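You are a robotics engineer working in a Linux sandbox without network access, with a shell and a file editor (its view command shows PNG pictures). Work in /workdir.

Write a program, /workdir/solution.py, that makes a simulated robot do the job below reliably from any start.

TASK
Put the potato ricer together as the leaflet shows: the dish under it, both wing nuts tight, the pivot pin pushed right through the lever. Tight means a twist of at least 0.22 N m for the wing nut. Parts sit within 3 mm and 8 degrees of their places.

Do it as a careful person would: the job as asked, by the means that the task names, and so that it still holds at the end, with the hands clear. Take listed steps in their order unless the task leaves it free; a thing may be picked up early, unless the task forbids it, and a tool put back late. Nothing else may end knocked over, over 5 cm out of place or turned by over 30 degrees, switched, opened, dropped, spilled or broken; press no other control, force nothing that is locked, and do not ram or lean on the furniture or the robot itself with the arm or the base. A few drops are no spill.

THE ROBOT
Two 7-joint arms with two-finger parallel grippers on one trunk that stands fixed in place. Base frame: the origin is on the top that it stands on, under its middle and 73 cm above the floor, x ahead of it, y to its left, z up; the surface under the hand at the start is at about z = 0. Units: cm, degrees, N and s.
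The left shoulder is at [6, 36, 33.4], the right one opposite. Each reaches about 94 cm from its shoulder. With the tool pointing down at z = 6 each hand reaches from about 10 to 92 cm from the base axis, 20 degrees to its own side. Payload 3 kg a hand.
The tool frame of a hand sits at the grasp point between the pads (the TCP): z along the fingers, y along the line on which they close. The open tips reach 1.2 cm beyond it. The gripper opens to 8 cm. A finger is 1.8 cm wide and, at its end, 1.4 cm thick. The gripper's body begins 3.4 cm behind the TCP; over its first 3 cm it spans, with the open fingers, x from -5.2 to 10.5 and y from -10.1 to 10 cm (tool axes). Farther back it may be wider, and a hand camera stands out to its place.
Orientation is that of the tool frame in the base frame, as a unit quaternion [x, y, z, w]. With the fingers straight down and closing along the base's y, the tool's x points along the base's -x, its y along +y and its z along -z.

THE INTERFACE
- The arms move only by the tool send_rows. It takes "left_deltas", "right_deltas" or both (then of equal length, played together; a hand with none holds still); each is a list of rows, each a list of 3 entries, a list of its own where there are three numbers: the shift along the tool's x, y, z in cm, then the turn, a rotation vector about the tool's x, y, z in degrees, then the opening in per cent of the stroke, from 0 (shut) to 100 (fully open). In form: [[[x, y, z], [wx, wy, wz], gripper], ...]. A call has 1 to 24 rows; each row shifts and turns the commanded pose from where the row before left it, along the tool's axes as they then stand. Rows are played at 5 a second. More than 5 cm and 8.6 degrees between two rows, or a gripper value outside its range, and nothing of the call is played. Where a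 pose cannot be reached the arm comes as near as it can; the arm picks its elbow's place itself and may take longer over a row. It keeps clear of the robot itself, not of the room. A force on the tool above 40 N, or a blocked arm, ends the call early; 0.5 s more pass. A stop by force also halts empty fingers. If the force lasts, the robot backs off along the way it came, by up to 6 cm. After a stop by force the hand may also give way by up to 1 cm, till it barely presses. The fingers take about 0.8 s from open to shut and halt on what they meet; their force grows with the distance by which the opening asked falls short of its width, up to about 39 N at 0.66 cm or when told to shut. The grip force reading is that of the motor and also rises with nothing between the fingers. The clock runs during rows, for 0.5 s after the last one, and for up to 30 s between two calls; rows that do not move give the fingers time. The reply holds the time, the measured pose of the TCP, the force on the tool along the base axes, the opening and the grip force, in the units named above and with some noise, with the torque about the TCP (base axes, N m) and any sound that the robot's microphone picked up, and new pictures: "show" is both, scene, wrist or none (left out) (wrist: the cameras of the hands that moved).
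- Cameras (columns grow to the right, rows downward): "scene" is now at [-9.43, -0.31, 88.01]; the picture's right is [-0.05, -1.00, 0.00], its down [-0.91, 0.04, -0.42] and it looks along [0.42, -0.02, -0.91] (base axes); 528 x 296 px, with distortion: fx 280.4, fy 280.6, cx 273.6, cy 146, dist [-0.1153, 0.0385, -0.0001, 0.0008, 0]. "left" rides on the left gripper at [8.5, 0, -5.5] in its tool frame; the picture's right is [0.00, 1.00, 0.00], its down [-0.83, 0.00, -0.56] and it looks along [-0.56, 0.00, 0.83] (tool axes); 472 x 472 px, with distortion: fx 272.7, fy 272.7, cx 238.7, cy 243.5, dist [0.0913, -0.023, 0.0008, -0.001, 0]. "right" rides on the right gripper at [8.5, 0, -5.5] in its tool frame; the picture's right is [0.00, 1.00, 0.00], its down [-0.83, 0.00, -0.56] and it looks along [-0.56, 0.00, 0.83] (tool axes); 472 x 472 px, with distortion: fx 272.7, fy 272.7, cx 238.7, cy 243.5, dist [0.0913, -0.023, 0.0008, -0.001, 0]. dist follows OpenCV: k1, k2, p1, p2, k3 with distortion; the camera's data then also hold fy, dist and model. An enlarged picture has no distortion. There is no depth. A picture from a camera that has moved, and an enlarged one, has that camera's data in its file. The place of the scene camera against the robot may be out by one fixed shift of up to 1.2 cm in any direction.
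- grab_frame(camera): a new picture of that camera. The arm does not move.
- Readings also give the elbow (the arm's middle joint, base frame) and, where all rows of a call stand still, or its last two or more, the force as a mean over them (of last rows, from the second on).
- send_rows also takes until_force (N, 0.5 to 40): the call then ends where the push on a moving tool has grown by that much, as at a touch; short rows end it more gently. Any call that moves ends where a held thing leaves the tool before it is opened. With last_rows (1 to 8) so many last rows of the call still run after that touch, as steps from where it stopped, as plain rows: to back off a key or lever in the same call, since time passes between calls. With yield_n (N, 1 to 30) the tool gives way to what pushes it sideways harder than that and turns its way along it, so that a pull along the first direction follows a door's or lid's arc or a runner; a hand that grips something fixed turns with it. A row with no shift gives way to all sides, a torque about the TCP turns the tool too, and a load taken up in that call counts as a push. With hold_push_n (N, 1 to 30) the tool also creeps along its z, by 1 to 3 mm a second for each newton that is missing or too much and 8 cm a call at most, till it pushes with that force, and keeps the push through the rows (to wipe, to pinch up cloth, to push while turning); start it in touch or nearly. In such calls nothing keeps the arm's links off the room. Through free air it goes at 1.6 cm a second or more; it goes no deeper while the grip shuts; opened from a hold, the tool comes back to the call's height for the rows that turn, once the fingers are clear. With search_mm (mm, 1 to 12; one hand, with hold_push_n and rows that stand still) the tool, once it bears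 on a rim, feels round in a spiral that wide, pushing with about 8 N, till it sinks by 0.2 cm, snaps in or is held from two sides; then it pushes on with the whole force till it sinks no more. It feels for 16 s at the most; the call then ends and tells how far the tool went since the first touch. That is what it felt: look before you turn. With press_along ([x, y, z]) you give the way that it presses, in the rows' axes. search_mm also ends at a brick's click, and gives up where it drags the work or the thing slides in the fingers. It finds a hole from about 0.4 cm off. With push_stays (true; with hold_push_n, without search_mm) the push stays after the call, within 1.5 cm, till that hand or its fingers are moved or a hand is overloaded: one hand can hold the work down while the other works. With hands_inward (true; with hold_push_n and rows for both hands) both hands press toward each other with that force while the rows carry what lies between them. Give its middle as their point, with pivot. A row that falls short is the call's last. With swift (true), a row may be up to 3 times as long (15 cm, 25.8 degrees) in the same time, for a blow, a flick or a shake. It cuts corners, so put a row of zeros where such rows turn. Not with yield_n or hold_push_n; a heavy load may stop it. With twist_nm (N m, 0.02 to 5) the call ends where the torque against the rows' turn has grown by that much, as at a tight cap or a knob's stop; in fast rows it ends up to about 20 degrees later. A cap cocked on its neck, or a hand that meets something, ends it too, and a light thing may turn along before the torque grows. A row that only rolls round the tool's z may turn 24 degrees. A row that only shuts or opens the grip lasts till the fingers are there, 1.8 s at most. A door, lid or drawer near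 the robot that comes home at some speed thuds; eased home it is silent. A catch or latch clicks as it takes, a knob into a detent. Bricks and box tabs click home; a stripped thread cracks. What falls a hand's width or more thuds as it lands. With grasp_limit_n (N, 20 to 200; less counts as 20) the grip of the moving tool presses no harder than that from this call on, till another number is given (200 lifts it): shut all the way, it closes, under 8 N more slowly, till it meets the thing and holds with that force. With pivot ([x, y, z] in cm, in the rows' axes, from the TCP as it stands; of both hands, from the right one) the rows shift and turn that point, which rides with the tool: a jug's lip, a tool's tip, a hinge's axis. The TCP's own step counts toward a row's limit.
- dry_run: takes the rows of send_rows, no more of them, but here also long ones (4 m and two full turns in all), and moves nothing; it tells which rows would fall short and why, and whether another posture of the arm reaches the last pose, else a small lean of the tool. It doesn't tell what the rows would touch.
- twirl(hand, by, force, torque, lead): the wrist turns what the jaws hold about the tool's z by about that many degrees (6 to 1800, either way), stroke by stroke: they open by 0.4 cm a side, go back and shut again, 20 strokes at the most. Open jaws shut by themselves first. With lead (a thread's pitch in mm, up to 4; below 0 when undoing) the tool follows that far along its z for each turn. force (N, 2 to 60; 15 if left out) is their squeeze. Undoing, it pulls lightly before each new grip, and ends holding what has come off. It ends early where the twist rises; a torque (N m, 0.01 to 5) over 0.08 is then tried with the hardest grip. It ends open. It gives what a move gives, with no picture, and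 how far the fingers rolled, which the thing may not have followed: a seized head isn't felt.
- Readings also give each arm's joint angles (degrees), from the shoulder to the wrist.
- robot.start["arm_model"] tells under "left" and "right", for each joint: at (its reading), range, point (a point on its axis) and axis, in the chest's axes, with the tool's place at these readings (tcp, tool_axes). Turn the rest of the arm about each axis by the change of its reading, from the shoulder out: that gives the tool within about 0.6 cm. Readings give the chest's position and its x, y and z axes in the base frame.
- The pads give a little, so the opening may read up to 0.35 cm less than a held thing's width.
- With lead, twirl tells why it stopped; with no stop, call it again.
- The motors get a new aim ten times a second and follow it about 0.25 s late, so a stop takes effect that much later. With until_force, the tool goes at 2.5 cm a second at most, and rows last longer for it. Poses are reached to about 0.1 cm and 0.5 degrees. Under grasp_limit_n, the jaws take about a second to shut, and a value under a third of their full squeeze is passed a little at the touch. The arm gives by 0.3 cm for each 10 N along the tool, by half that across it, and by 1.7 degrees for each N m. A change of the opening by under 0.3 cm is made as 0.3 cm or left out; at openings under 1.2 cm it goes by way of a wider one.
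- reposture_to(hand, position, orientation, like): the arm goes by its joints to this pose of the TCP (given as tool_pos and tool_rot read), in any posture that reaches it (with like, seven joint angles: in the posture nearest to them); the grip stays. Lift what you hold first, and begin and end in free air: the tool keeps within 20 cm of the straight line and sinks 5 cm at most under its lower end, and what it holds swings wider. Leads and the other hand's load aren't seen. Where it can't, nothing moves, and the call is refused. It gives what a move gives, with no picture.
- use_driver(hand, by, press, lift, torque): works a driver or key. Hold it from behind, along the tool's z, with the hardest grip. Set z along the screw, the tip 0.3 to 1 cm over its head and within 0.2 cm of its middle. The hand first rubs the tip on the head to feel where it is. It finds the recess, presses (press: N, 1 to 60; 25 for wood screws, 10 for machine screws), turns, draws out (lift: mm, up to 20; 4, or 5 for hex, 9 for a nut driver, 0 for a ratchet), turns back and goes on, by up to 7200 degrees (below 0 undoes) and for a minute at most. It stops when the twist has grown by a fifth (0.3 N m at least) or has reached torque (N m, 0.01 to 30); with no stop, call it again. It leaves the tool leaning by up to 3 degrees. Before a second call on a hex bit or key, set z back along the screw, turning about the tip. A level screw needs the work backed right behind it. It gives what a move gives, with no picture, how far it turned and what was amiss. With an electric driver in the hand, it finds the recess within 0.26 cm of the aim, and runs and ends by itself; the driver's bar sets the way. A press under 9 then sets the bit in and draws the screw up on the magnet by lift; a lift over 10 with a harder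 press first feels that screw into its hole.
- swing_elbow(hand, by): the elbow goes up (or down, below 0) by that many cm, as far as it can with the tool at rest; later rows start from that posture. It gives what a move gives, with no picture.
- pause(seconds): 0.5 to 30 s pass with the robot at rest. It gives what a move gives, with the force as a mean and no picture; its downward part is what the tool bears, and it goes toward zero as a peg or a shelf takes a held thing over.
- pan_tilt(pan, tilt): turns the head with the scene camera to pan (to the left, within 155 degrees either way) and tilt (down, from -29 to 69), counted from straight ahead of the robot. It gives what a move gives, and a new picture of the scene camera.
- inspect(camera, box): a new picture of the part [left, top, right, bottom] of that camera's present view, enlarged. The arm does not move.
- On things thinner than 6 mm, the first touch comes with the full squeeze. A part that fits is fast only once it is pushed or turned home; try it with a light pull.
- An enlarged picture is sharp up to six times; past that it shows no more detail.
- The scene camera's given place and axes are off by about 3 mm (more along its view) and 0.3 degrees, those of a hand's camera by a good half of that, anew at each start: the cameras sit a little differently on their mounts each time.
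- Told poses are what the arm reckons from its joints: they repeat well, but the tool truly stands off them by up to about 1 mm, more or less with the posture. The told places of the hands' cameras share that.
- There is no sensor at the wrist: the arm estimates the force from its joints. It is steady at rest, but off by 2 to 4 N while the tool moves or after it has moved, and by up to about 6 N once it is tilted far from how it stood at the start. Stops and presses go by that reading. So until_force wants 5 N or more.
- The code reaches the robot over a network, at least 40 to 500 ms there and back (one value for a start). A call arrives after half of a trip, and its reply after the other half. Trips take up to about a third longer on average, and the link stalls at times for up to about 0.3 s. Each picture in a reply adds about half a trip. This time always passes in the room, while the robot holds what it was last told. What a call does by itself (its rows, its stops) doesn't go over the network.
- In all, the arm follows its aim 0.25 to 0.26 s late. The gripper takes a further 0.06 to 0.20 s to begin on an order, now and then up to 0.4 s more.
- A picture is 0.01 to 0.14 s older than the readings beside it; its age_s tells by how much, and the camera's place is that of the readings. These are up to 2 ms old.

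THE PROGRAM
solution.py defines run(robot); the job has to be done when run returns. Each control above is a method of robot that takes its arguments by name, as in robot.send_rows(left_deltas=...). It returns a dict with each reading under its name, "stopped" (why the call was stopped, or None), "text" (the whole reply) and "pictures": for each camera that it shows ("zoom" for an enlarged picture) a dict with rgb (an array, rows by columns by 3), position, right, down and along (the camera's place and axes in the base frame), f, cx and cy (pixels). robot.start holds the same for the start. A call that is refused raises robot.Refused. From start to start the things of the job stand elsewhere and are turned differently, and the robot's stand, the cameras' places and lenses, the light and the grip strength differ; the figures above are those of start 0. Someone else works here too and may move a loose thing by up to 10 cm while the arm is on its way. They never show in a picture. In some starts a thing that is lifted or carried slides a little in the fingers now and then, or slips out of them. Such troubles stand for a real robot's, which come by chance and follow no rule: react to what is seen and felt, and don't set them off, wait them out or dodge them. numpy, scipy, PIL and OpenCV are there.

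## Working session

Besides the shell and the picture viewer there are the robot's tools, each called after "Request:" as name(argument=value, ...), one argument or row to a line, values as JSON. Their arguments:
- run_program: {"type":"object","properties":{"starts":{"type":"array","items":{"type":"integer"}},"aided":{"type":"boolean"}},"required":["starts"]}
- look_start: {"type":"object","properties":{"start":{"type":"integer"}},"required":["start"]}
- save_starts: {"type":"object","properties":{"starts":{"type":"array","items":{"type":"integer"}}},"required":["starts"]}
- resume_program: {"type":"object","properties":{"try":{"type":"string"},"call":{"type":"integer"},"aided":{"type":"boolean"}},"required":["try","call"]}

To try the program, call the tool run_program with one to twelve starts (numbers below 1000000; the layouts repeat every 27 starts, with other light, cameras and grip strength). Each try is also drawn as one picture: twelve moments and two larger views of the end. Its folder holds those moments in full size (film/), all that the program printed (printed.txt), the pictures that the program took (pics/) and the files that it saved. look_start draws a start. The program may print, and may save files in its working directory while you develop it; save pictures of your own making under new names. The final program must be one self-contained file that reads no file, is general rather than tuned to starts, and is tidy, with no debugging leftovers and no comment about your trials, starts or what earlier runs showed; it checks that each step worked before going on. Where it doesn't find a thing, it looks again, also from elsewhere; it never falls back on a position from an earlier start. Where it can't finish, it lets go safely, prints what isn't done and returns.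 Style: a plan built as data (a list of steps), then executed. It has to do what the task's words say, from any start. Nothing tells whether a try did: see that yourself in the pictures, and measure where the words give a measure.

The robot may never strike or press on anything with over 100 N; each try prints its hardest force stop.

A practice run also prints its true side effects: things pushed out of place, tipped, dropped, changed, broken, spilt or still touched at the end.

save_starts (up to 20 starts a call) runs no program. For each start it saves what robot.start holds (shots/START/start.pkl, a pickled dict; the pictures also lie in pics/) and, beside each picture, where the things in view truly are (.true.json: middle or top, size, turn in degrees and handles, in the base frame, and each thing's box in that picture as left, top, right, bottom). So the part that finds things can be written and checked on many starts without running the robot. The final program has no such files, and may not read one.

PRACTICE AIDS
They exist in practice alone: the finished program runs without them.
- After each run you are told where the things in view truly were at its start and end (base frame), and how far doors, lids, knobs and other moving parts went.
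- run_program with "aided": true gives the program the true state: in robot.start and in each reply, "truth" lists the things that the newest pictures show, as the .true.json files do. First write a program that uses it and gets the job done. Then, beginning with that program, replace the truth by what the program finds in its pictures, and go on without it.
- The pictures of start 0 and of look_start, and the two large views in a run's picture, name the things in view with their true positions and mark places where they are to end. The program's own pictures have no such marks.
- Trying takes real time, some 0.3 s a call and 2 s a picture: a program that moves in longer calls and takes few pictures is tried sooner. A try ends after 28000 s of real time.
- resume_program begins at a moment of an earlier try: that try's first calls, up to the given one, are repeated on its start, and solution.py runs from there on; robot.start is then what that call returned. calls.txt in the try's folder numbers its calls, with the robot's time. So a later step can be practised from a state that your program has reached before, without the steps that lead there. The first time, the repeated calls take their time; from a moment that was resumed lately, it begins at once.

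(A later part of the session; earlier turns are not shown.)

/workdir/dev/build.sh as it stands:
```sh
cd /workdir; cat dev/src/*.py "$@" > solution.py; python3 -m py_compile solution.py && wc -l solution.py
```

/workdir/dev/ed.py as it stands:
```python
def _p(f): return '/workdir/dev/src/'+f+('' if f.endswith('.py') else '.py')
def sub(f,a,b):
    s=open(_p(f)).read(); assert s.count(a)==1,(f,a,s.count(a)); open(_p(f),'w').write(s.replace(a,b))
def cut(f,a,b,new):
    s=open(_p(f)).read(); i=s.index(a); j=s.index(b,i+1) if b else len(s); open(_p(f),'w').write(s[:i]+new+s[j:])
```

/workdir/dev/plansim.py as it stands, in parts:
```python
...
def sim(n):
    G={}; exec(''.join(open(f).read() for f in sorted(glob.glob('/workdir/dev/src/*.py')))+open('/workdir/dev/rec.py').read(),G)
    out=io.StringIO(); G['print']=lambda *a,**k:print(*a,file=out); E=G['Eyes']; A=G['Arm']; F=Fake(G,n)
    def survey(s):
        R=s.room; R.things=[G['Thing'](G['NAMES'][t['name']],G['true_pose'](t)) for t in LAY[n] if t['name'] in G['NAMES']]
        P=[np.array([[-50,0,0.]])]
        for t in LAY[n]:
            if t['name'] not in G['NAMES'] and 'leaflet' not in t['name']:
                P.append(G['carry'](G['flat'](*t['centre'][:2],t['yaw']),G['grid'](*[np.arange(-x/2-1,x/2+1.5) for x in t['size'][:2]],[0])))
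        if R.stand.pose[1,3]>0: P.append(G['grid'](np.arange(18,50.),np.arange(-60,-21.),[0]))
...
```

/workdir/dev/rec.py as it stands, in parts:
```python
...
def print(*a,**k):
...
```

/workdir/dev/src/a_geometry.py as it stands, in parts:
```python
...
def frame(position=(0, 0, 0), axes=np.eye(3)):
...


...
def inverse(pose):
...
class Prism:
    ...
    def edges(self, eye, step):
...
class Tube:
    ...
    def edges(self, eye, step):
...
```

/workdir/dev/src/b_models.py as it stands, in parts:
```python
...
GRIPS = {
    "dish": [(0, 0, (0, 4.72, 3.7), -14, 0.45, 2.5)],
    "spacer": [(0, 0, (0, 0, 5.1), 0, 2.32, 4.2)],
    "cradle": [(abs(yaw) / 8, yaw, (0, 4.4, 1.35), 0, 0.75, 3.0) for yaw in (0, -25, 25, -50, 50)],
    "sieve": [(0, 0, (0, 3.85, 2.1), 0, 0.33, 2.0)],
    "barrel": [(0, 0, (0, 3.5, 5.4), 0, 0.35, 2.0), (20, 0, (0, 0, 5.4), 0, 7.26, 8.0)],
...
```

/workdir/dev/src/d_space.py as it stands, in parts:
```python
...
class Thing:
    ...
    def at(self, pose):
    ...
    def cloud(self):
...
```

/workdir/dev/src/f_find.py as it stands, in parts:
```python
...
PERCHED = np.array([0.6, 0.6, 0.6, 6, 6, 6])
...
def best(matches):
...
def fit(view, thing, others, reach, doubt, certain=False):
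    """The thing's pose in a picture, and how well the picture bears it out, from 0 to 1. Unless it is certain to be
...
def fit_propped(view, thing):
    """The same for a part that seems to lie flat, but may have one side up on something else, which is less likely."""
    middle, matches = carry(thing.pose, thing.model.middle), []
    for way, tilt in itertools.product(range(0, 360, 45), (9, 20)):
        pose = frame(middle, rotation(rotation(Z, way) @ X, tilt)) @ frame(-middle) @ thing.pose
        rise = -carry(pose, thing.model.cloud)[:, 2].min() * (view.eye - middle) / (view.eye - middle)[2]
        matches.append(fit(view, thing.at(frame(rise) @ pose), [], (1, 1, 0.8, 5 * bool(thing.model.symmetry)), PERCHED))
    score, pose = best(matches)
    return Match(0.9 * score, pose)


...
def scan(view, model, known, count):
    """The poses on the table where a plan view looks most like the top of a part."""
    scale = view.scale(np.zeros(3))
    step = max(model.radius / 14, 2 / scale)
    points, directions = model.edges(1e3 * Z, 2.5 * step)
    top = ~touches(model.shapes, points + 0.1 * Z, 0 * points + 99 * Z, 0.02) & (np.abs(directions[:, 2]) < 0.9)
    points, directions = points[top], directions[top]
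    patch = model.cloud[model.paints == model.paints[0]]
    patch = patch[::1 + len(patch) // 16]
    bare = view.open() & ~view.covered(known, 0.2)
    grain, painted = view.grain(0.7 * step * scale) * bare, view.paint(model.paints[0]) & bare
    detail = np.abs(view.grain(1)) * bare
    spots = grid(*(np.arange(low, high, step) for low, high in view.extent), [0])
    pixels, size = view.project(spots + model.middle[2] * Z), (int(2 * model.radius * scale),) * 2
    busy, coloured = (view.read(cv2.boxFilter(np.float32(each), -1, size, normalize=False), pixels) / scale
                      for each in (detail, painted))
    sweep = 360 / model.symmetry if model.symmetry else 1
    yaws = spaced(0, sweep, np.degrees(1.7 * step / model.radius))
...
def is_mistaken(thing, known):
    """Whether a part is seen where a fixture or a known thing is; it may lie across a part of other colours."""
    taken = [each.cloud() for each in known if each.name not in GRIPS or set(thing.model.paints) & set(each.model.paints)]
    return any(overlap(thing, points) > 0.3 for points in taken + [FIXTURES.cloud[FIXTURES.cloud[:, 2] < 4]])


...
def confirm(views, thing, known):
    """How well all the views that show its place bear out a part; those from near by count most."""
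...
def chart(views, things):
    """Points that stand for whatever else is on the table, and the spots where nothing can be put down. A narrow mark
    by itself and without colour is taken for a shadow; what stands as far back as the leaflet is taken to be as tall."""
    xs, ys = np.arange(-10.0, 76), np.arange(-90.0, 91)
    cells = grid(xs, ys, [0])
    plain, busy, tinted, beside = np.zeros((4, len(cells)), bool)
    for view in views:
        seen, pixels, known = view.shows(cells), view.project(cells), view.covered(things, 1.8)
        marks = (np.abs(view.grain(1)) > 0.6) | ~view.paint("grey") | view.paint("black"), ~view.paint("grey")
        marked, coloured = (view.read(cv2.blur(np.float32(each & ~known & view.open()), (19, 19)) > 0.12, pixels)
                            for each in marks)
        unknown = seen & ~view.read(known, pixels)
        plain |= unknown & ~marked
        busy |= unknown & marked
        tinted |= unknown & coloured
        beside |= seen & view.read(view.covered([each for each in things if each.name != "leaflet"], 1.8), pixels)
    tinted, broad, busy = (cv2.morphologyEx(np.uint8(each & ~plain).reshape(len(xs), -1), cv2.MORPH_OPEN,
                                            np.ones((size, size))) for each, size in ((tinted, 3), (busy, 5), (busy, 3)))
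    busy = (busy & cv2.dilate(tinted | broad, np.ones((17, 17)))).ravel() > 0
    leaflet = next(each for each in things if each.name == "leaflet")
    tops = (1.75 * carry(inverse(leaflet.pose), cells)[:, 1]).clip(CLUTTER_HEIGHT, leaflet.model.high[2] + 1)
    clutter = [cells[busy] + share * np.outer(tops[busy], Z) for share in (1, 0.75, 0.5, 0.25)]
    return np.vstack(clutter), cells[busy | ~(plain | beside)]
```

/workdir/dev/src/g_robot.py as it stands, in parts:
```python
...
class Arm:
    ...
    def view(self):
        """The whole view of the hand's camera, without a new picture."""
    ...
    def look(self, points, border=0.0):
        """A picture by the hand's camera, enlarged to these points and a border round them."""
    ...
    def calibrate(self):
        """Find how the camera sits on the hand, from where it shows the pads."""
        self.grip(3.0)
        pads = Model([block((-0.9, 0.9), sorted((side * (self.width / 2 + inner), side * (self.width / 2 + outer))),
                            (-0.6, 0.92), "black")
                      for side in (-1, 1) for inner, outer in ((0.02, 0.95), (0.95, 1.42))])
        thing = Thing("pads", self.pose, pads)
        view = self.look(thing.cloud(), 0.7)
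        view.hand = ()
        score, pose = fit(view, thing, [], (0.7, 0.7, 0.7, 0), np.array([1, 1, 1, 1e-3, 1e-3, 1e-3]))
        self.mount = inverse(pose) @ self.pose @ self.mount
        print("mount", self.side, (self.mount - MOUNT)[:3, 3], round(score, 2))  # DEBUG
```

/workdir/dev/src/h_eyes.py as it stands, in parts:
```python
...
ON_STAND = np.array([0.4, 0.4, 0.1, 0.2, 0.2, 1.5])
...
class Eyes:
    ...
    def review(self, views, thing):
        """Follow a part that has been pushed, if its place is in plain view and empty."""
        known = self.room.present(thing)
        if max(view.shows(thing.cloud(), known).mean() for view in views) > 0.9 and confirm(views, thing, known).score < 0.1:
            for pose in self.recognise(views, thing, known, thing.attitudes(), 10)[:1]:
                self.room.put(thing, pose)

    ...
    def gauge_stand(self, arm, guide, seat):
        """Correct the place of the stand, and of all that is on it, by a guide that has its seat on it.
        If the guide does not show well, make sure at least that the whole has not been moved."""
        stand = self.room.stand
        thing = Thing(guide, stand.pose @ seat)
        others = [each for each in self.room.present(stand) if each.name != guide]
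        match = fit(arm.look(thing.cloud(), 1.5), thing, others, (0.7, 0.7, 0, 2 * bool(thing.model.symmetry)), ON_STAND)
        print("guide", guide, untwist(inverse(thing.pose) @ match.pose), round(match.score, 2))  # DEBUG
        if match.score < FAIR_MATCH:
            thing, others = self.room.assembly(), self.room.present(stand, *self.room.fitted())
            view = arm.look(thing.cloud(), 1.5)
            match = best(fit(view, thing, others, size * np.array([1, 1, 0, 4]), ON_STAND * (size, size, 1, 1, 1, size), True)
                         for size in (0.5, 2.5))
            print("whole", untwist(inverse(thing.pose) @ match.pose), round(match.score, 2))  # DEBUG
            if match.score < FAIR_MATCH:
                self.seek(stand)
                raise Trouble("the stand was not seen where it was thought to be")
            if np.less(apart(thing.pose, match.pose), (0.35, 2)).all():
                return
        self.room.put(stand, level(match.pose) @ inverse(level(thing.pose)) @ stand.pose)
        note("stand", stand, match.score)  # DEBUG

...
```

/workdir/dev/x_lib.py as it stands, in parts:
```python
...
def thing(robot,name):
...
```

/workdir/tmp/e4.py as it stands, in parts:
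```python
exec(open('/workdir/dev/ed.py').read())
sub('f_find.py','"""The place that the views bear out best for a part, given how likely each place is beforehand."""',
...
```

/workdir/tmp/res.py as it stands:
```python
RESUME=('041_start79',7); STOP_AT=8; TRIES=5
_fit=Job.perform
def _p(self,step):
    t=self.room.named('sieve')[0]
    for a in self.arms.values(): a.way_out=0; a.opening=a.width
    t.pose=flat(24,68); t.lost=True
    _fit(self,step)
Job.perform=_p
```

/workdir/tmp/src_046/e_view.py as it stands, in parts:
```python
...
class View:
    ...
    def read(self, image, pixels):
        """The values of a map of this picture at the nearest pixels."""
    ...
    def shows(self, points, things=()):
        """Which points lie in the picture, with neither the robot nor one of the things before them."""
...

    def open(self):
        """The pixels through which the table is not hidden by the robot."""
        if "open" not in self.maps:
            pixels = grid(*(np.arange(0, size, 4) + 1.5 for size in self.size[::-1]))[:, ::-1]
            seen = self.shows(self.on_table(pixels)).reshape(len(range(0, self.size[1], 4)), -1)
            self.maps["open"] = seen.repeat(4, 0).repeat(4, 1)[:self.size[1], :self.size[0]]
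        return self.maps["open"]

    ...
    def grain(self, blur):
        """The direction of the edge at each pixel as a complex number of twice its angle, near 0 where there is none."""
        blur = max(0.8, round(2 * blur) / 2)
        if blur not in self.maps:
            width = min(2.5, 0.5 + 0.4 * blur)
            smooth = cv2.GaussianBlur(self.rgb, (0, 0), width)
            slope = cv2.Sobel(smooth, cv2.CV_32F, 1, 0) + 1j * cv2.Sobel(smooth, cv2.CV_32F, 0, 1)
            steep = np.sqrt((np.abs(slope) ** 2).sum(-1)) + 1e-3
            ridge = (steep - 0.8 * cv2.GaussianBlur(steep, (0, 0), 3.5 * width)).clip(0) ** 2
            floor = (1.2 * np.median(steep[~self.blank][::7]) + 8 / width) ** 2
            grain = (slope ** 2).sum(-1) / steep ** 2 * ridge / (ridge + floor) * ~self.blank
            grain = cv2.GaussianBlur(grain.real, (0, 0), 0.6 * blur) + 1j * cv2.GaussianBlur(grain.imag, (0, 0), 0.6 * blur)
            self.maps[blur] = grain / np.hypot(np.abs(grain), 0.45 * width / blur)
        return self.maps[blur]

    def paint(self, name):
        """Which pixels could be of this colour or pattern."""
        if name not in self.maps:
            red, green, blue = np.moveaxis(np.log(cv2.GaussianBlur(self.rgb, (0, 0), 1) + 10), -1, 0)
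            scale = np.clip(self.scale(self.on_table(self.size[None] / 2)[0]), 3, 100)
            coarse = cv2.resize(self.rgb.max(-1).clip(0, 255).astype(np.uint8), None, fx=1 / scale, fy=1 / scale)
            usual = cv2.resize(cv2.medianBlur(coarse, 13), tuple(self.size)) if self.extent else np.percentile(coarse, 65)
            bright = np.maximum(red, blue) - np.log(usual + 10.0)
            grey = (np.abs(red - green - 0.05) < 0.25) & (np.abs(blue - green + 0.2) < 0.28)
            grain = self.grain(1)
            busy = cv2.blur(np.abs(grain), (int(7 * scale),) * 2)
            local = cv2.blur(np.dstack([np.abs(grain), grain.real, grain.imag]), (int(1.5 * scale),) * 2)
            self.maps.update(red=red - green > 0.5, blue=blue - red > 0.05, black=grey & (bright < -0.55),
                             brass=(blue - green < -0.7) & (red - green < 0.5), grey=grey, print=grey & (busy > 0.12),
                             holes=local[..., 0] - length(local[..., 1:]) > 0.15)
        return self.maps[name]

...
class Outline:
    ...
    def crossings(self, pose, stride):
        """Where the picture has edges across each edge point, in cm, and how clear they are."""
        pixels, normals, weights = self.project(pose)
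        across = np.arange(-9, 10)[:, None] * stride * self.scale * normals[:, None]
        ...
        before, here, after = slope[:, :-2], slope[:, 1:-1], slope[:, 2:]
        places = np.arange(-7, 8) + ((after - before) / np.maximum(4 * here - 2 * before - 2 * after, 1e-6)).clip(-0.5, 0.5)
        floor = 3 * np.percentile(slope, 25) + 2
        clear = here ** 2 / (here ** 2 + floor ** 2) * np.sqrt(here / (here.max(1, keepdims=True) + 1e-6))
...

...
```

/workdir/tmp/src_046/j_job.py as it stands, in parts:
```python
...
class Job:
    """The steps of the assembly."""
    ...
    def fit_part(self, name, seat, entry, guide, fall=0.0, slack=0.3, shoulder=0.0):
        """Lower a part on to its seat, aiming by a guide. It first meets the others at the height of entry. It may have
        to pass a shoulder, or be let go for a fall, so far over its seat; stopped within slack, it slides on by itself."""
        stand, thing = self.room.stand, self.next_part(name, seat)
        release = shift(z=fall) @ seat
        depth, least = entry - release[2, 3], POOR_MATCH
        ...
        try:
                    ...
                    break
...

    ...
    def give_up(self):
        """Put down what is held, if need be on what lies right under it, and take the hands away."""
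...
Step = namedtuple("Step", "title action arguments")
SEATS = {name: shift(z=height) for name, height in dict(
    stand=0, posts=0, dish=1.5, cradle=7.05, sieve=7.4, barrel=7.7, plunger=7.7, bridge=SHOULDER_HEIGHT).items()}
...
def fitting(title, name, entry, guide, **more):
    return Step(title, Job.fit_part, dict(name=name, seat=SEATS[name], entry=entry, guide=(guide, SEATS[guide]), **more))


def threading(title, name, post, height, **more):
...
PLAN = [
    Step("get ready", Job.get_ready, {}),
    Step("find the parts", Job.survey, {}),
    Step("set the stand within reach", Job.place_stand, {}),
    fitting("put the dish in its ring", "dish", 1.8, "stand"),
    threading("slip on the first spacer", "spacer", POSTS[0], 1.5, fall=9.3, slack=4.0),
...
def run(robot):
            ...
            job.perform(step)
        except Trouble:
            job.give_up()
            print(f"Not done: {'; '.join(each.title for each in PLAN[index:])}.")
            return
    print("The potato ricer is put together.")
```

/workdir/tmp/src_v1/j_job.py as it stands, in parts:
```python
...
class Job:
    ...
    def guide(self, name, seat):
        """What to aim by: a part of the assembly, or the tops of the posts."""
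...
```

```bash
cd /workdir; grep -H '^mount' runs/04[0-6]*/dbg.txt runs/03*/dbg.txt | awk '$NF<0.4' | head -12; cp -r dev/src tmp/src_055; python3 - <<'E'
exec(open('/workdir/dev/ed.py').read())
import re,glob
sub('e_view','"""The direction of the edge at each pixel as a complex number of twice its angle, near 0 where there is none."""',
 '"""The direction of the edge at each pixel, as a complex number of twice its angle; near 0 off the edges."""')
sub('e_view','''            grain = cv2.GaussianBlur(grain.real, (0, 0), 0.6 * blur) + 1j * cv2.GaussianBlur(grain.imag, (0, 0), 0.6 * blur)
''','''            real, imaginary = (cv2.GaussianBlur(part, (0, 0), 0.6 * blur) for part in (grain.real, grain.imag))
            grain = real + 1j * imaginary
''')
sub('e_view','''            usual = cv2.resize(cv2.medianBlur(coarse, 13), tuple(self.size)) if self.extent else np.percentile(coarse, 65)
''','''            usual = (cv2.resize(cv2.medianBlur(coarse, 13), tuple(self.size)) if self.extent
                     else np.percentile(coarse, 65))
''')
sub('e_view','''        places = np.arange(-7, 8) + ((after - before) / np.maximum(4 * here - 2 * before - 2 * after, 1e-6)).clip(-0.5, 0.5)
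''','''        peak = (after - before) / np.maximum(4 * here - 2 * before - 2 * after, 1e-6)
        places = np.arange(-7, 8) + peak.clip(-0.5, 0.5)
''')
sub('f_find','''        matches.append(fit(view, thing.at(frame(rise) @ pose), [], (1, 1, 0.8, 5 * bool(thing.model.symmetry)), PERCHED))
''','''        reach = (1, 1, 0.8, 5 * bool(thing.model.symmetry))
        matches.append(fit(view, thing.at(frame(rise) @ pose), [], reach, PERCHED))
''')
sub('f_find','''    taken = [each.cloud() for each in known if each.name not in GRIPS or set(thing.model.paints) & set(each.model.paints)]
''','''    paints = set(thing.model.paints)
    taken = [each.cloud() for each in known if each.name not in GRIPS or paints & set(each.model.paints)]
''')
sub('f_find','''what stands as far back as the leaflet is taken to be as tall."""''','''what stands as far back as the leaflet counts as that tall."""''')
sub('f_find','''    tinted, broad, busy = (cv2.morphologyEx(np.uint8(each & ~plain).reshape(len(xs), -1), cv2.MORPH_OPEN,
                                            np.ones((size, size))) for each, size in ((tinted, 3), (busy, 5), (busy, 3)))
''','''    tinted, broad, busy = (
        cv2.morphologyEx(np.uint8(each & ~plain).reshape(len(xs), -1), cv2.MORPH_OPEN, np.ones((size, size)))
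        for each, size in ((tinted, 3), (busy, 5), (busy, 3)))
''')
sub('h_eyes','''        if max(view.shows(thing.cloud(), known).mean() for view in views) > 0.9 and confirm(views, thing, known).score < 0.1:
''','''        shown = max(view.shows(thing.cloud(), known).mean() for view in views)
        if shown > 0.9 and confirm(views, thing, known).score < 0.1:
''')
sub('h_eyes','''        match = fit(arm.look(thing.cloud(), 1.5), thing, others, (0.7, 0.7, 0, 2 * bool(thing.model.symmetry)), ON_STAND)
''','''        reach = (0.7, 0.7, 0, 2 * bool(thing.model.symmetry))
        match = fit(arm.look(thing.cloud(), 1.5), thing, others, reach, ON_STAND)
''')
sub('h_eyes','''            match = best(fit(view, thing, others, size * np.array([1, 1, 0, 4]), ON_STAND * (size, size, 1, 1, 1, size), True)
                         for size in (0.5, 2.5))
''','''            match = best(fit(view, thing, others, (size, size, 0, 4 * size), ON_STAND * (size, size, 1, 1, 1, size),
                             certain=True) for size in (0.5, 2.5))
''')
sub('j_job','''        """Lower a part on to its seat, aiming by a guide. It first meets the others at the height of entry. It may have
        to pass a shoulder, or be let go for a fall, so far over its seat; stopped within slack, it slides on by itself."""
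''','''        """Lower a part on to its seat, aiming by a guide. It first meets the others at the height of entry.
        It may have to pass a shoulder, or be let go for a fall, so far over its seat; if it is stopped within slack
        of its seat, it slides on by itself."""
''')
sub('j_job','''    return Step(title, Job.fit_part, dict(name=name, seat=SEATS[name], entry=entry, guide=(guide, SEATS[guide]), **more))
''','''    return Step(title, Job.fit_part,
                dict(name=name, seat=SEATS[name], entry=entry, guide=(guide, SEATS[guide]), **more))
''')
sub('g_robot','''        self.mount = inverse(pose) @ self.pose @ self.mount
''','''        if score > 0.15:
            self.mount = inverse(pose) @ self.pose @ self.mount
''')
for f in glob.glob('/workdir/dev/src/*.py'):
    s=open(f).read(); s2=s.replace('view.open()','view.unhidden()').replace('def open(self)','def unhidden(self)').replace('"open"','"unhidden"')
    if s2!=s: open(f,'w').write(s2)
sub('j_job','''        except Trouble:
            job.give_up()
            print(f"Not done: {'; '.join(each.title for each in PLAN[index:])}.")
''','''        except Exception as reason:
            print(traceback.format_exc())  # DEBUG
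            job.give_up()
            print(f"Not done ({reason}): {'; '.join(each.title for each in PLAN[index:])}.")
''')
E
bash dev/final.sh; grep -n 'view.open\|\.open(' dev/*.py | head
```

```text
runs/041_start69/dbg.txt:mount right [ 0.12  0.18 -0.22] 0.39
runs/046_start108/dbg.txt:mount left [ 0.06  0.05 -0.3 ] 0.39
runs/031_start65/dbg.txt:mount right [ 0.01 -0.06  0.15] 0.38
runs/031_start76/dbg.txt:mount left [ 0.13  0.14 -0.09] 0.2
runs/032_start45/dbg.txt:mount right [ 0.02  0.18 -0.16] 0.3
runs/032_start50/dbg.txt:mount left [-0.03  0.02  0.2 ] 0.35
runs/032_start88/dbg.txt:mount right [ 0.1   0.05 -0.22] 0.3
runs/035_start50/dbg.txt:mount left [-0.03  0.02  0.2 ] 0.34
runs/035_start50/dbg.txt:mount right [ 0.1  -0.03 -0.06] 0.39
runs/038_start43/dbg.txt:mount right [ 0.04 -0.17 -0.03] 0.3
runs/038_start51/dbg.txt:mount right [ 0.24 -0.07 -0.07] 0.39
2338 solution.py
unused eye in edges
dev/mont.py:4:    ims=[Image.open(f).convert('RGB') for f in files]
```

Request:
run_program(
  starts=[1000,1001,1002,1003,1004,1005,1006,1007,1008,1009],
  aided=false,
)

```text
start 1000: the program ran to its end; ended at 1146 s after 646 calls; force stops 1, the hardest at 40 N; side effects: none; picture: runs/056_start1000/film.png
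truly, at the start (base frame, cm): ricer stand middle [21.9, -23.8, 9.2], turned -95.0 degrees; mash dish middle [14.4, -2.2, 2.2], turned -111.0 degrees; spacer tube middle [9.2, 11.3, 2.8], turned -101.0 degrees; spacer tube middle [15.0, 12.1, 2.8], turned -61.0 degrees; ricer cradle middle [34.0, 2.7, 0.5], turned -93.0 degrees; ricing sieve middle [34.7, -13.4, 1.0], turned -91.0 degrees; ricer barrel middle [38.7, -26.5, 3.0], turned -105.0 degrees; ricer plunger middle [35.3, -38.4, 5.5], turned -79.0 degrees; ricer lever middle [21.9, -60.6, 0.9], turned -113.0 degrees; pivot pin middle [31.9, -50.3, 1.0], turned -66.0 degrees; wing nut middle [14.2, 17.7, 1.0], turned -98.0 degrees; wing nut middle [37.1, -48.9, 1.0], turned -78.0 degrees; ricer leaflet middle [54.8, -20.0, 13.3], turned -91.0 degrees
truly, at the end (base frame, cm): ricer stand middle [25.5, 1.6, 9.2], turned -96.0 degrees; mash dish middle [25.7, 1.6, 3.7], turned -89.0 degrees; spacer tube middle [24.8, -5.3, 4.3], turned 64.0 degrees; spacer tube middle [26.2, 8.5, 4.3], turned -77.0 degrees; ricer cradle middle [25.5, 1.6, 7.5], turned -96.0 degrees; ricing sieve middle [25.5, 1.5, 8.4], turned -23.0 degrees; ricer barrel middle [25.5, 1.6, 10.7], turned 158.0 degrees; ricer plunger middle [25.6, 1.6, 13.2], turned 65.0 degrees; ricer bridge middle [25.8, 1.7, 18.2], turned -96.0 degrees; ricer lever middle [21.5, 2.1, 19.5], turned -95.0 degrees; pivot pin middle [30.4, 0.1, 19.4], turned -96.0 degrees; wing nut middle [26.2, 8.6, 17.8], turned 33.0 degrees; wing nut middle [24.9, -5.4, 17.8], turned 52.0 degrees
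While trying to set the stand within reach: the cradle slipped out of the right hand.
While trying to set the stand within reach: the sieve was not seen between the fingers.
The potato ricer is put together.

start 1001: the program ran to its end; ended at 1022 s after 540 calls; force stops 1, the hardest at 40 N; side effects: none; picture: runs/056_start1001/film.png
truly, at the start (base frame, cm): ricer stand middle [21.6, -16.2, 9.2], turned -106.0 degrees; mash dish middle [17.9, 3.2, 2.2], turned -121.0 degrees; spacer tube middle [13.3, 14.7, 2.8], turned -76.0 degrees; spacer tube middle [25.9, 16.3, 2.8], turned -60.0 degrees; ricer cradle middle [39.8, 5.7, 0.5], turned -96.0 degrees; ricing sieve middle [38.0, -8.9, 1.0], turned -89.0 degrees; ricer barrel middle [42.5, -21.7, 3.0], turned -91.0 degrees; ricer plunger middle [40.9, -31.9, 5.5], turned -101.0 degrees; ricer bridge middle [24.6, -39.1, 2.4], turned -75.0 degrees; ricer lever middle [33.4, -56.2, 0.9], turned -114.0 degrees; pivot pin middle [38.6, -44.3, 1.0], turned -81.0 degrees; wing nut middle [27.2, 23.1, 1.0], turned -122.0 degrees; wing nut middle [51.5, -41.1, 1.0], turned -67.0 degrees; ricer leaflet middle [59.3, -15.8, 13.3], turned -85.0 degrees; green lid knob middle [23.5, -67.5, 1.7], turned -180.0 degrees; short vented board middle [37.5, -80.5, 3.2], turned -90.0 degrees
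truly, at the end (base frame, cm): ricer stand middle [27.1, 2.6, 9.2], turned -107.0 degrees; mash dish middle [27.3, 2.5, 3.7], turned -147.0 degrees; spacer tube middle [25.1, -4.2, 4.3], turned -4.0 degrees; spacer tube middle [29.2, 9.2, 4.3], turned -101.0 degrees; ricer cradle middle [27.1, 2.5, 7.5], turned 73.0 degrees; ricing sieve middle [27.2, 2.6, 8.4], turned -76.0 degrees; ricer barrel middle [27.2, 2.7, 10.7], turned -56.0 degrees; ricer plunger middle [27.1, 2.6, 13.2], turned -48.0 degrees; ricer bridge middle [27.3, 2.6, 18.2], turned -107.0 degrees; ricer lever middle [23.3, 3.8, 19.5], turned -107.0 degrees; pivot pin middle [31.5, 0.0, 19.4], turned -107.0 degrees; wing nut middle [29.2, 9.2, 17.8], turned -142.0 degrees; wing nut middle [25.1, -4.1, 17.8], turned -144.0 degrees
The potato ricer is put together.

start 1002: the program ran to its end; ended at 1128 s after 659 calls; force stops 0; side effects: none; picture: runs/056_start1002/film.png
truly, at the start (base frame, cm): ricer stand middle [21.4, -32.8, 9.2], turned -74.0 degrees; mash dish middle [19.0, -14.8, 2.2], turned -86.0 degrees; spacer tube middle [2.4, -7.7, 2.8], turned -89.0 degrees; spacer tube middle [18.7, -4.8, 2.8], turned -96.0 degrees; ricer cradle middle [32.6, -10.8, 0.5], turned -88.0 degrees; ricing sieve middle [35.4, -26.2, 1.0], turned -91.0 degrees; ricer barrel middle [36.6, -37.0, 3.0], turned -101.0 degrees; ricer plunger middle [36.6, -48.0, 5.5], turned -88.0 degrees; ricer bridge middle [21.2, -55.2, 2.4], turned -80.0 degrees; ricer lever middle [23.1, -71.1, 0.9], turned -84.0 degrees; pivot pin middle [34.6, -57.8, 1.0], turned -58.0 degrees; wing nut middle [16.2, 9.2, 1.0], turned -70.0 degrees; wing nut middle [40.2, -61.9, 1.0], turned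 -44.0 degrees; ricer leaflet middle [53.4, -33.8, 13.3], turned -87.0 degrees
truly, at the end (base frame, cm): ricer stand middle [25.5, 0.2, 9.2], turned -109.0 degrees; mash dish middle [25.5, 0.3, 3.7], turned -6.0 degrees; spacer tube middle [23.3, -6.4, 4.3], turned -99.0 degrees; spacer tube middle [27.9, 6.8, 4.3], turned -18.0 degrees; ricer cradle middle [25.5, 0.2, 7.5], turned -109.0 degrees; ricing sieve middle [25.5, 0.2, 8.4], turned 157.0 degrees; ricer barrel middle [25.5, 0.2, 10.7], turned 169.0 degrees; ricer plunger middle [25.5, 0.3, 13.2], turned -38.0 degrees; ricer bridge middle [25.8, 0.1, 18.2], turned -109.0 degrees; ricer lever middle [21.8, 1.6, 19.5], turned -109.0 degrees; pivot pin middle [29.9, -2.5, 19.4], turned -108.0 degrees; wing nut middle [27.8, 6.9, 17.8], turned -144.0 degrees; wing nut middle [23.2, -6.4, 17.8], turned -156.0 degrees
While trying to put the bridge on the posts: the bridge slipped out of the right hand.
While trying to put on the first wing nut: no free way for the left arm.
While trying to put the pivot pin in: the pin slipped out of the right hand.
The potato ricer is put together.

start 1003: the program ran to its end; ended at 938 s after 543 calls; force stops 0; side effects: none; picture: runs/056_start1003/film.png
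truly, at the start (base frame, cm): ricer stand middle [27.4, 33.1, 9.2], turned -86.0 degrees; mash dish middle [26.4, 52.0, 2.2], turned -96.0 degrees; spacer tube middle [27.1, 67.9, 2.8], turned -72.0 degrees; spacer tube middle [17.9, 61.8, 2.8], turned -83.0 degrees; ricer cradle middle [41.1, 55.5, 0.5], turned -98.0 degrees; ricing sieve middle [41.0, 39.7, 1.0], turned -66.0 degrees; ricer barrel middle [43.0, 27.6, 3.0], turned -96.0 degrees; ricer plunger middle [39.1, 14.0, 5.5], turned -64.0 degrees; ricer bridge middle [19.6, 11.9, 2.4], turned -82.0 degrees; ricer lever middle [17.9, -3.7, 0.9], turned -87.0 degrees; pivot pin middle [31.1, 12.4, 1.0], turned -125.0 degrees; wing nut middle [32.9, 69.7, 1.0], turned -105.0 degrees; ricer leaflet middle [58.6, 34.5, 13.3], turned -90.0 degrees; five-ring tube holder middle [-23.2, 96.1, 0.8], turned 90.0 degrees
truly, at the end (base frame, cm): ricer stand middle [28.0, 13.5, 9.2], turned -103.0 degrees; mash dish middle [27.9, 13.5, 3.7], turned -178.0 degrees; spacer tube middle [26.3, 6.7, 4.3], turned 160.0 degrees; spacer tube middle [29.5, 20.3, 4.3], turned -167.0 degrees; ricer cradle middle [27.9, 13.6, 7.5], turned 77.0 degrees; ricing sieve middle [28.0, 13.6, 8.4], turned -130.0 degrees; ricer barrel middle [28.0, 13.6, 10.7], turned -79.0 degrees; ricer plunger middle [28.0, 13.5, 13.2], turned -48.0 degrees; ricer bridge middle [28.2, 13.6, 18.2], turned -103.0 degrees; ricer lever middle [24.1, 14.6, 19.5], turned -103.0 degrees; pivot pin middle [32.6, 11.3, 19.4], turned -103.0 degrees; wing nut middle [26.3, 6.7, 17.8], turned 37.0 degrees; wing nut middle [29.6, 20.3, 17.8], turned 46.0 degrees
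The potato ricer is put together.

start 1004: the program ran to its end; ended at 1245 s after 568 calls; force stops 0; side effects: none; picture: runs/056_start1004/film.png
truly, at the start (base frame, cm): ricer stand middle [27.5, -22.0, 9.2], turned -79.0 degrees; mash dish middle [11.6, -16.2, 2.2], turned -115.0 degrees; spacer tube middle [17.2, 0.0, 2.8], turned -72.0 degrees; spacer tube middle [22.6, 7.4, 2.8], turned -63.0 degrees; ricer cradle middle [36.2, -0.5, 0.5], turned -92.0 degrees; ricing sieve middle [41.3, -14.6, 1.0], turned -90.0 degrees; ricer barrel middle [41.4, -27.3, 3.0], turned -101.0 degrees; ricer plunger middle [40.8, -38.2, 5.5], turned -89.0 degrees; ricer bridge middle [23.6, -45.0, 2.4], turned -82.0 degrees; ricer lever middle [27.6, -60.7, 0.9], turned -106.0 degrees; pivot pin middle [36.7, -47.8, 1.0], turned -89.0 degrees; wing nut middle [24.9, 14.9, 1.0], turned -52.0 degrees; wing nut middle [42.7, -50.3, 1.0], turned -76.0 degrees; ricer leaflet middle [58.3, -20.8, 13.3], turned -87.0 degrees; green lid knob middle [23.5, -72.5, 1.7], turned -180.0 degrees; short vented board middle [33.5, -85.5, 3.2], turned -90.0 degrees
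truly, at the end (base frame, cm): ricer stand middle [29.6, -2.8, 9.2], turned -113.0 degrees; mash dish middle [29.7, -2.8, 3.7], turned 171.0 degrees; spacer tube middle [26.9, -9.2, 4.3], turned -86.0 degrees; spacer tube middle [32.4, 3.7, 4.3], turned -75.0 degrees; ricer cradle middle [29.6, -2.8, 7.5], turned -114.0 degrees; ricing sieve middle [29.7, -2.8, 8.4], turned 157.0 degrees; ricer barrel middle [29.7, -2.9, 10.7], turned -174.0 degrees; ricer plunger middle [29.7, -2.8, 13.2], turned -3.0 degrees; ricer bridge middle [29.9, -3.0, 18.2], turned -113.0 degrees; ricer lever middle [26.0, -1.2, 19.5], turned -113.0 degrees; pivot pin middle [33.8, -5.9, 19.4], turned -113.0 degrees; wing nut middle [32.4, 3.6, 17.8], turned -158.0 degrees; wing nut middle [26.9, -9.2, 17.8], turned 36.0 degrees
The potato ricer is put together.

start 1005: the program ran to its end; ended at 968 s after 544 calls; force stops 0; side effects: none; picture: runs/056_start1005/film.png
truly, at the start (base frame, cm): ricer stand middle [24.8, -23.1, 9.2], turned -85.0 degrees; mash dish middle [14.7, -4.5, 2.2], turned -108.0 degrees; spacer tube middle [10.9, 9.7, 2.8], turned -58.0 degrees; spacer tube middle [21.2, 9.5, 2.8], turned -108.0 degrees; ricer cradle middle [37.6, -0.8, 0.5], turned -67.0 degrees; ricing sieve middle [41.0, -16.5, 1.0], turned -96.0 degrees; ricer barrel middle [37.1, -26.5, 3.0], turned -83.0 degrees; ricer plunger middle [41.8, -41.6, 5.5], turned -91.0 degrees; ricer bridge middle [25.5, -44.2, 2.4], turned -95.0 degrees; ricer lever middle [30.7, -61.0, 0.9], turned -69.0 degrees; pivot pin middle [36.7, -51.3, 1.0], turned -115.0 degrees; wing nut middle [23.3, 17.7, 1.0], turned -64.0 degrees; wing nut middle [48.2, -49.8, 1.0],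 turned -76.0 degrees; ricer leaflet middle [58.6, -14.1, 13.3], turned -87.0 degrees; short vented board middle [37.5, -85.5, 3.2], turned -90.0 degrees; short vented board middle [41.5, -85.5, 3.2], turned -90.0 degrees
truly, at the end (base frame, cm): ricer stand middle [31.7, -2.1, 9.2], turned -109.0 degrees; mash dish middle [31.9, -2.1, 3.7], turned 163.0 degrees; spacer tube middle [29.4, -8.7, 4.3], turned -68.0 degrees; spacer tube middle [34.0, 4.5, 4.3], turned -118.0 degrees; ricer cradle middle [31.7, -2.0, 7.5], turned -109.0 degrees; ricing sieve middle [31.7, -2.0, 8.4], turned -67.0 degrees; ricer barrel middle [31.7, -2.1, 10.7], turned -112.0 degrees; ricer plunger middle [31.7, -2.1, 13.2], turned -20.0 degrees; ricer bridge middle [32.0, -2.1, 18.2], turned -109.0 degrees; ricer lever middle [27.9, -0.7, 19.5], turned -109.0 degrees; pivot pin middle [36.1, -4.7, 19.4], turned -109.0 degrees; wing nut middle [34.0, 4.5, 17.8], turned -145.0 degrees; wing nut middle [29.5, -8.7, 17.8], turned 31.0 degrees
While trying to put the bridge on the posts: the fingers met something on the way to the bridge.
The potato ricer is put together.

start 1006: the program ran to its end; ended at 1162 s after 545 calls; force stops 0; side effects: none; picture: runs/056_start1006/film.png
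truly, at the start (base frame, cm): ricer stand middle [23.7, -15.9, 9.2], turned -93.0 degrees; mash dish middle [17.0, 2.1, 2.2], turned -79.0 degrees; spacer tube middle [22.1, 11.1, 2.8], turned -106.0 degrees; spacer tube middle [30.3, 13.9, 2.8], turned -76.0 degrees; ricer cradle middle [41.2, 8.2, 0.5], turned -83.0 degrees; ricing sieve middle [38.6, -9.0, 1.0], turned -99.0 degrees; ricer barrel middle [40.4, -22.7, 3.0], turned -99.0 degrees; ricer plunger middle [42.1, -32.5, 5.5], turned -102.0 degrees; ricer bridge middle [24.9, -36.2, 2.4], turned -87.0 degrees; ricer lever middle [34.3, -55.9, 0.9], turned -58.0 degrees; pivot pin middle [39.1, -43.2, 1.0], turned -121.0 degrees; wing nut middle [34.8, 23.7, 1.0], turned -79.0 degrees; wing nut middle [49.2, -44.1, 1.0], turned -97.0 degrees; ricer leaflet middle [59.6, -6.9, 13.3], turned -89.0 degrees; short vented board middle [45.5, -80.5, 3.2], turned -90.0 degrees; short vented board middle [41.5, -80.5, 3.2], turned -90.0 degrees
truly, at the end (base frame, cm): ricer stand middle [25.6, -2.3, 9.2], turned -104.0 degrees; mash dish middle [25.6, -2.3, 3.7], turned -102.0 degrees; spacer tube middle [27.3, 4.5, 4.3], turned -113.0 degrees; spacer tube middle [23.8, -9.1, 4.3], turned -82.0 degrees; ricer cradle middle [25.6, -2.3, 7.5], turned -104.0 degrees; ricing sieve middle [25.7, -2.3, 8.4], turned -84.0 degrees; ricer barrel middle [25.8, -2.3, 10.7], turned -142.0 degrees; ricer plunger middle [25.7, -2.3, 13.2], turned -27.0 degrees; ricer bridge middle [25.8, -2.4, 18.2], turned -104.0 degrees; ricer lever middle [21.7, -1.3, 19.5], turned -104.0 degrees; pivot pin middle [30.2, -4.7, 19.4], turned -104.0 degrees; wing nut middle [27.3, 4.5, 17.8], turned -137.0 degrees; wing nut middle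 [23.9, -9.0, 17.8], turned 42.0 degrees
The potato ricer is put together.

start 1007: the program ran to its end; ended at 1326 s after 701 calls; force stops 0; side effects: none; picture: runs/056_start1007/film.png
truly, at the start (base frame, cm): ricer stand middle [24.2, 34.1, 9.2], turned -76.0 degrees; mash dish middle [20.7, 52.2, 2.2], turned -91.0 degrees; spacer tube middle [11.1, 62.1, 2.8], turned -59.0 degrees; spacer tube middle [18.5, 65.9, 2.8], turned -84.0 degrees; ricer cradle middle [35.8, 57.3, 0.5], turned -81.0 degrees; ricing sieve middle [40.2, 41.1, 1.0], turned -88.0 degrees; ricer barrel middle [40.4, 28.6, 3.0], turned -113.0 degrees; ricer plunger middle [38.1, 18.2, 5.5], turned -83.0 degrees; ricer bridge middle [18.5, 10.1, 2.4], turned -78.0 degrees; ricer lever middle [41.9, -2.0, 0.9], turned -97.0 degrees; pivot pin middle [48.2, 13.0, 1.0], turned -96.0 degrees; wing nut middle [32.7, 69.9, 1.0], turned -97.0 degrees; wing nut middle [53.9, 9.2, 1.0], turned -89.0 degrees; ricer leaflet middle [57.3, 38.7, 13.3], turned -90.0 degrees; five-ring tube holder middle [-23.2, 96.1, 0.8], turned 90.0 degrees
truly, at the end (base frame, cm): ricer stand middle [27.9, -0.3, 9.2], turned -82.0 degrees; mash dish middle [28.1, -0.4, 3.7], turned -153.0 degrees; spacer tube middle [26.9, 6.6, 4.3], turned -160.0 degrees; spacer tube middle [28.9, -7.3, 4.3], turned 153.0 degrees; ricer cradle middle [28.0, -0.4, 7.5], turned -82.0 degrees; ricing sieve middle [28.1, -0.4, 8.4], turned -171.0 degrees; ricer barrel middle [28.1, -0.4, 10.7], turned -38.0 degrees; ricer plunger middle [28.0, -0.4, 13.2], turned -45.0 degrees; ricer bridge middle [28.2, -0.4, 18.2], turned -82.0 degrees; ricer lever middle [23.9, -1.1, 19.5], turned -81.0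 degrees; pivot pin middle [33.0, -0.8, 19.4], turned -82.0 degrees; wing nut middle [29.0, -7.3, 17.8], turned 55.0 degrees; wing nut middle [26.9, 6.6, 17.8], turned -115.0 degrees
While trying to slide the cradle down the posts: the cradle does not go down to its seat.
While trying to slide the cradle down the posts: reposture_to was refused: it found no way there; nothing moved.
While trying to slide the cradle down the posts: reposture_to was refused: it found no way there; nothing moved.
While trying to slide the cradle down the posts: the cradle does not go down to its seat.
While trying to slide the cradle down the posts: the cradle does not go down to its seat.
The potato ricer is put together.

start 1008: the program ran to its end; ended at 1283 s after 697 calls; force stops 0; side effects: none; picture: runs/056_start1008/film.png
truly, at the start (base frame, cm): ricer stand middle [22.2, -21.0, 9.2], turned -79.0 degrees; mash dish middle [16.4, -2.3, 2.2], turned -73.0 degrees; spacer tube middle [21.0, 9.1, 2.8], turned -62.0 degrees; spacer tube middle [25.4, 12.8, 2.8], turned -92.0 degrees; ricer cradle middle [39.7, 0.6, 0.5], turned -98.0 degrees; ricing sieve middle [42.2, -14.5, 1.0], turned -86.0 degrees; ricer barrel middle [43.4, -27.5, 3.0], turned -94.0 degrees; ricer plunger middle [41.2, -37.0, 5.5], turned -77.0 degrees; ricer bridge middle [24.3, -44.3, 2.4], turned -79.0 degrees; ricer lever middle [24.9, -58.9, 0.9], turned -88.0 degrees; pivot pin middle [38.0, -49.8, 1.0], turned -79.0 degrees; wing nut middle [24.8, 18.2, 1.0], turned -66.0 degrees; wing nut middle [38.6, -56.5, 1.0], turned -47.0 degrees; ricer leaflet middle [60.1, -26.8, 13.3], turned -90.0 degrees
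truly, at the end (base frame, cm): ricer stand middle [25.9, -2.5, 9.2], turned -101.0 degrees; mash dish middle [25.9, -2.5, 3.7], turned -17.0 degrees; spacer tube middle [27.1, 4.3, 4.3], turned -84.0 degrees; spacer tube middle [24.5, -9.4, 4.3], turned -90.0 degrees; ricer cradle middle [25.9, -2.5, 7.5], turned -101.0 degrees; ricing sieve middle [25.9, -2.5, 8.4], turned -147.0 degrees; ricer barrel middle [26.0, -2.4, 10.7], turned -155.0 degrees; ricer plunger middle [25.9, -2.5, 13.2], turned 1.0 degrees; ricer bridge middle [26.1, -2.6, 18.2], turned -101.0 degrees; ricer lever middle [21.9, -1.9, 19.5], turned -100.0 degrees; pivot pin middle [30.6, -4.6, 19.4], turned -100.0 degrees; wing nut middle [27.2, 4.4, 17.8], turned -136.0 degrees; wing nut middle [24.6, -9.4, 17.8], turned 52.0 degrees
While trying to find the parts: not found: nut.
While trying to find the parts: not found: nut.
The potato ricer is put together.

start 1009: the program ran to its end; ended at 961 s after 556 calls; force stops 0; side effects: none; picture: runs/056_start1009/film.png
truly, at the start (base frame, cm): ricer stand middle [22.6, -19.4, 9.2], turned -101.0 degrees; mash dish middle [13.0, 2.0, 2.2], turned -106.0 degrees; spacer tube middle [14.7, 13.5, 2.8], turned -58.0 degrees; spacer tube middle [31.0, 16.7, 2.8], turned -73.0 degrees; ricer cradle middle [40.6, 6.9, 0.5], turned -95.0 degrees; ricing sieve middle [36.6, -8.6, 1.0], turned -99.0 degrees; ricer barrel middle [35.9, -22.3, 3.0], turned -81.0 degrees; ricer plunger middle [41.3, -33.2, 5.5], turned -129.0 degrees; ricer bridge middle [24.5, -40.8, 2.4], turned -92.0 degrees; ricer lever middle [21.3, -56.6, 0.9], turned -88.0 degrees; pivot pin middle [36.4, -46.5, 1.0], turned -65.0 degrees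; wing nut middle [31.0, 9.5, 1.0], turned -98.0 degrees; wing nut middle [42.7, -49.4, 1.0], turned -70.0 degrees; ricer leaflet middle [58.3, -23.0, 13.3], turned -89.0 degrees; short vented board middle [41.5, -80.5, 3.2], turned -90.0 degrees; short vented board middle [45.5, -80.5, 3.2], turned -90.0 degrees
truly, at the end (base frame, cm): ricer stand middle [25.9, -2.5, 9.2], turned -102.0 degrees; mash dish middle [25.9, -2.5, 3.7], turned 153.0 degrees; spacer tube middle [24.4, -9.4, 4.3], turned 40.0 degrees; spacer tube middle [27.4, 4.4, 4.3], turned -93.0 degrees; ricer cradle middle [25.8, -2.5, 7.5], turned -102.0 degrees; ricing sieve middle [25.9, -2.6, 8.4], turned -82.0 degrees; ricer barrel middle [26.0, -2.6, 10.7], turned -123.0 degrees; ricer plunger middle [25.9, -2.6, 13.2], turned -52.0 degrees; ricer bridge middle [26.1, -2.6, 18.2], turned -102.0 degrees; ricer lever middle [22.0, -1.7, 19.5], turned -102.0 degrees; pivot pin middle [30.6, -4.7, 19.4], turned -102.0 degrees; wing nut middle [27.4, 4.4, 17.8], turned -143.0 degrees; wing nut middle [24.4, -9.3, 17.8], turned 42.0 degrees
The potato ricer is put together.
```

```bash
cd /workdir; cp solution.py tmp/solution_056.py; cp -r dev/src tmp/src_056; cat runs/056_start1000/printed.txt | head; grep -n -i 'stop\|force' runs/056_start1000/calls.txt | head; ls runs/056_start1000; ls runs/056_start1000/pics | wc -l; df -h /workdir | tail -1
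```

```text
While trying to set the stand within reach: the cradle slipped out of the right hand.
While trying to set the stand within reach: the sieve was not seen between the fingers.
The potato ricer is put together.
calls.txt
film
film.png
pics
printed.txt
solution.py
372
/dev/vda        252G   12G   70G  15% /
```

View /workdir/runs/056_start1007/film.png

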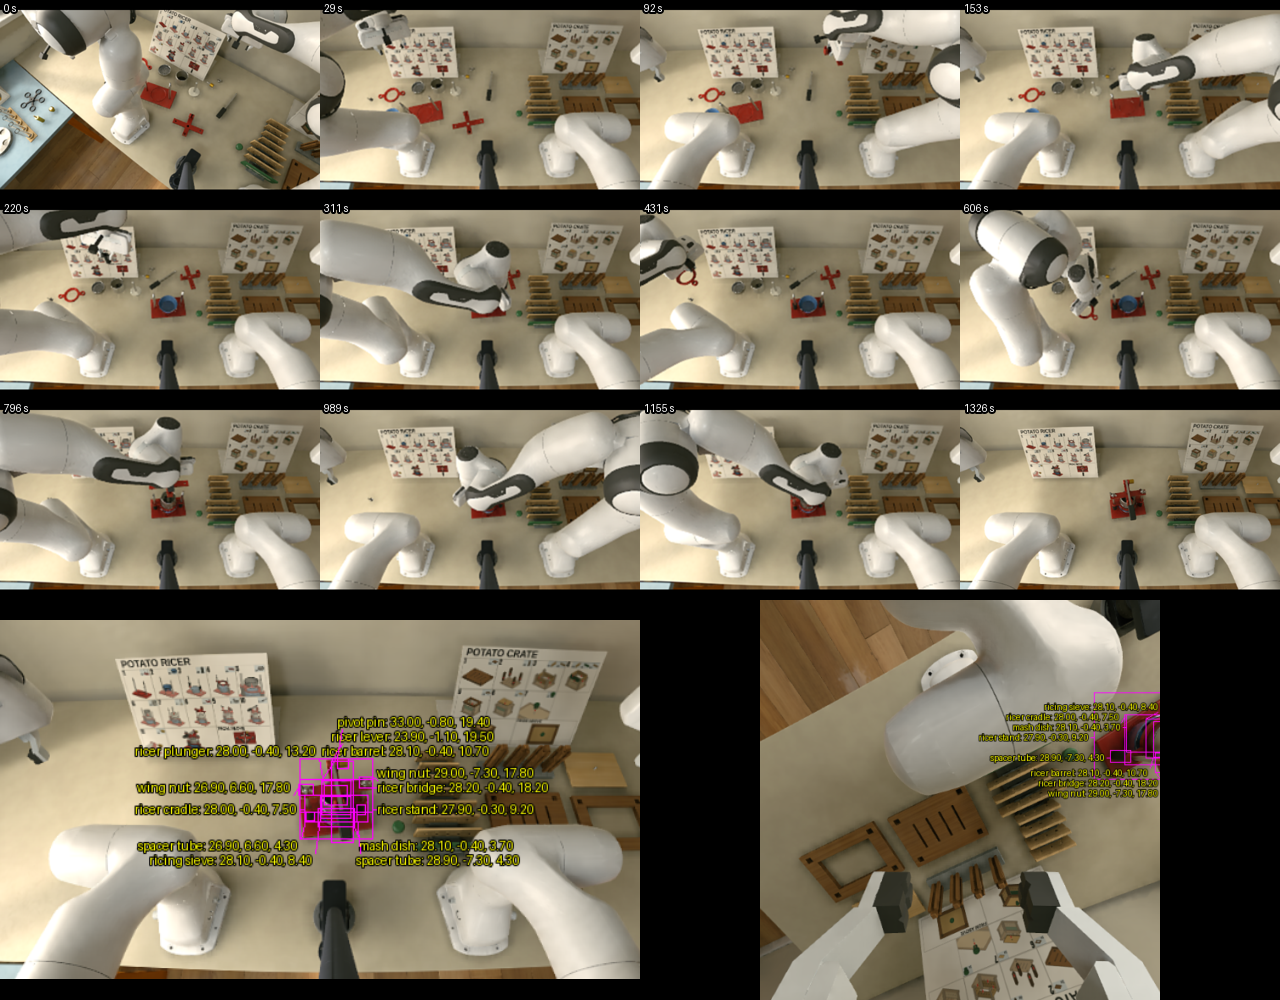

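```bash
cd /workdir; echo 'STOP_AT=7' > tmp/res.py; bash dev/build.sh dev/rec.py tmp/res.py
```

```text
2439 solution.py
```

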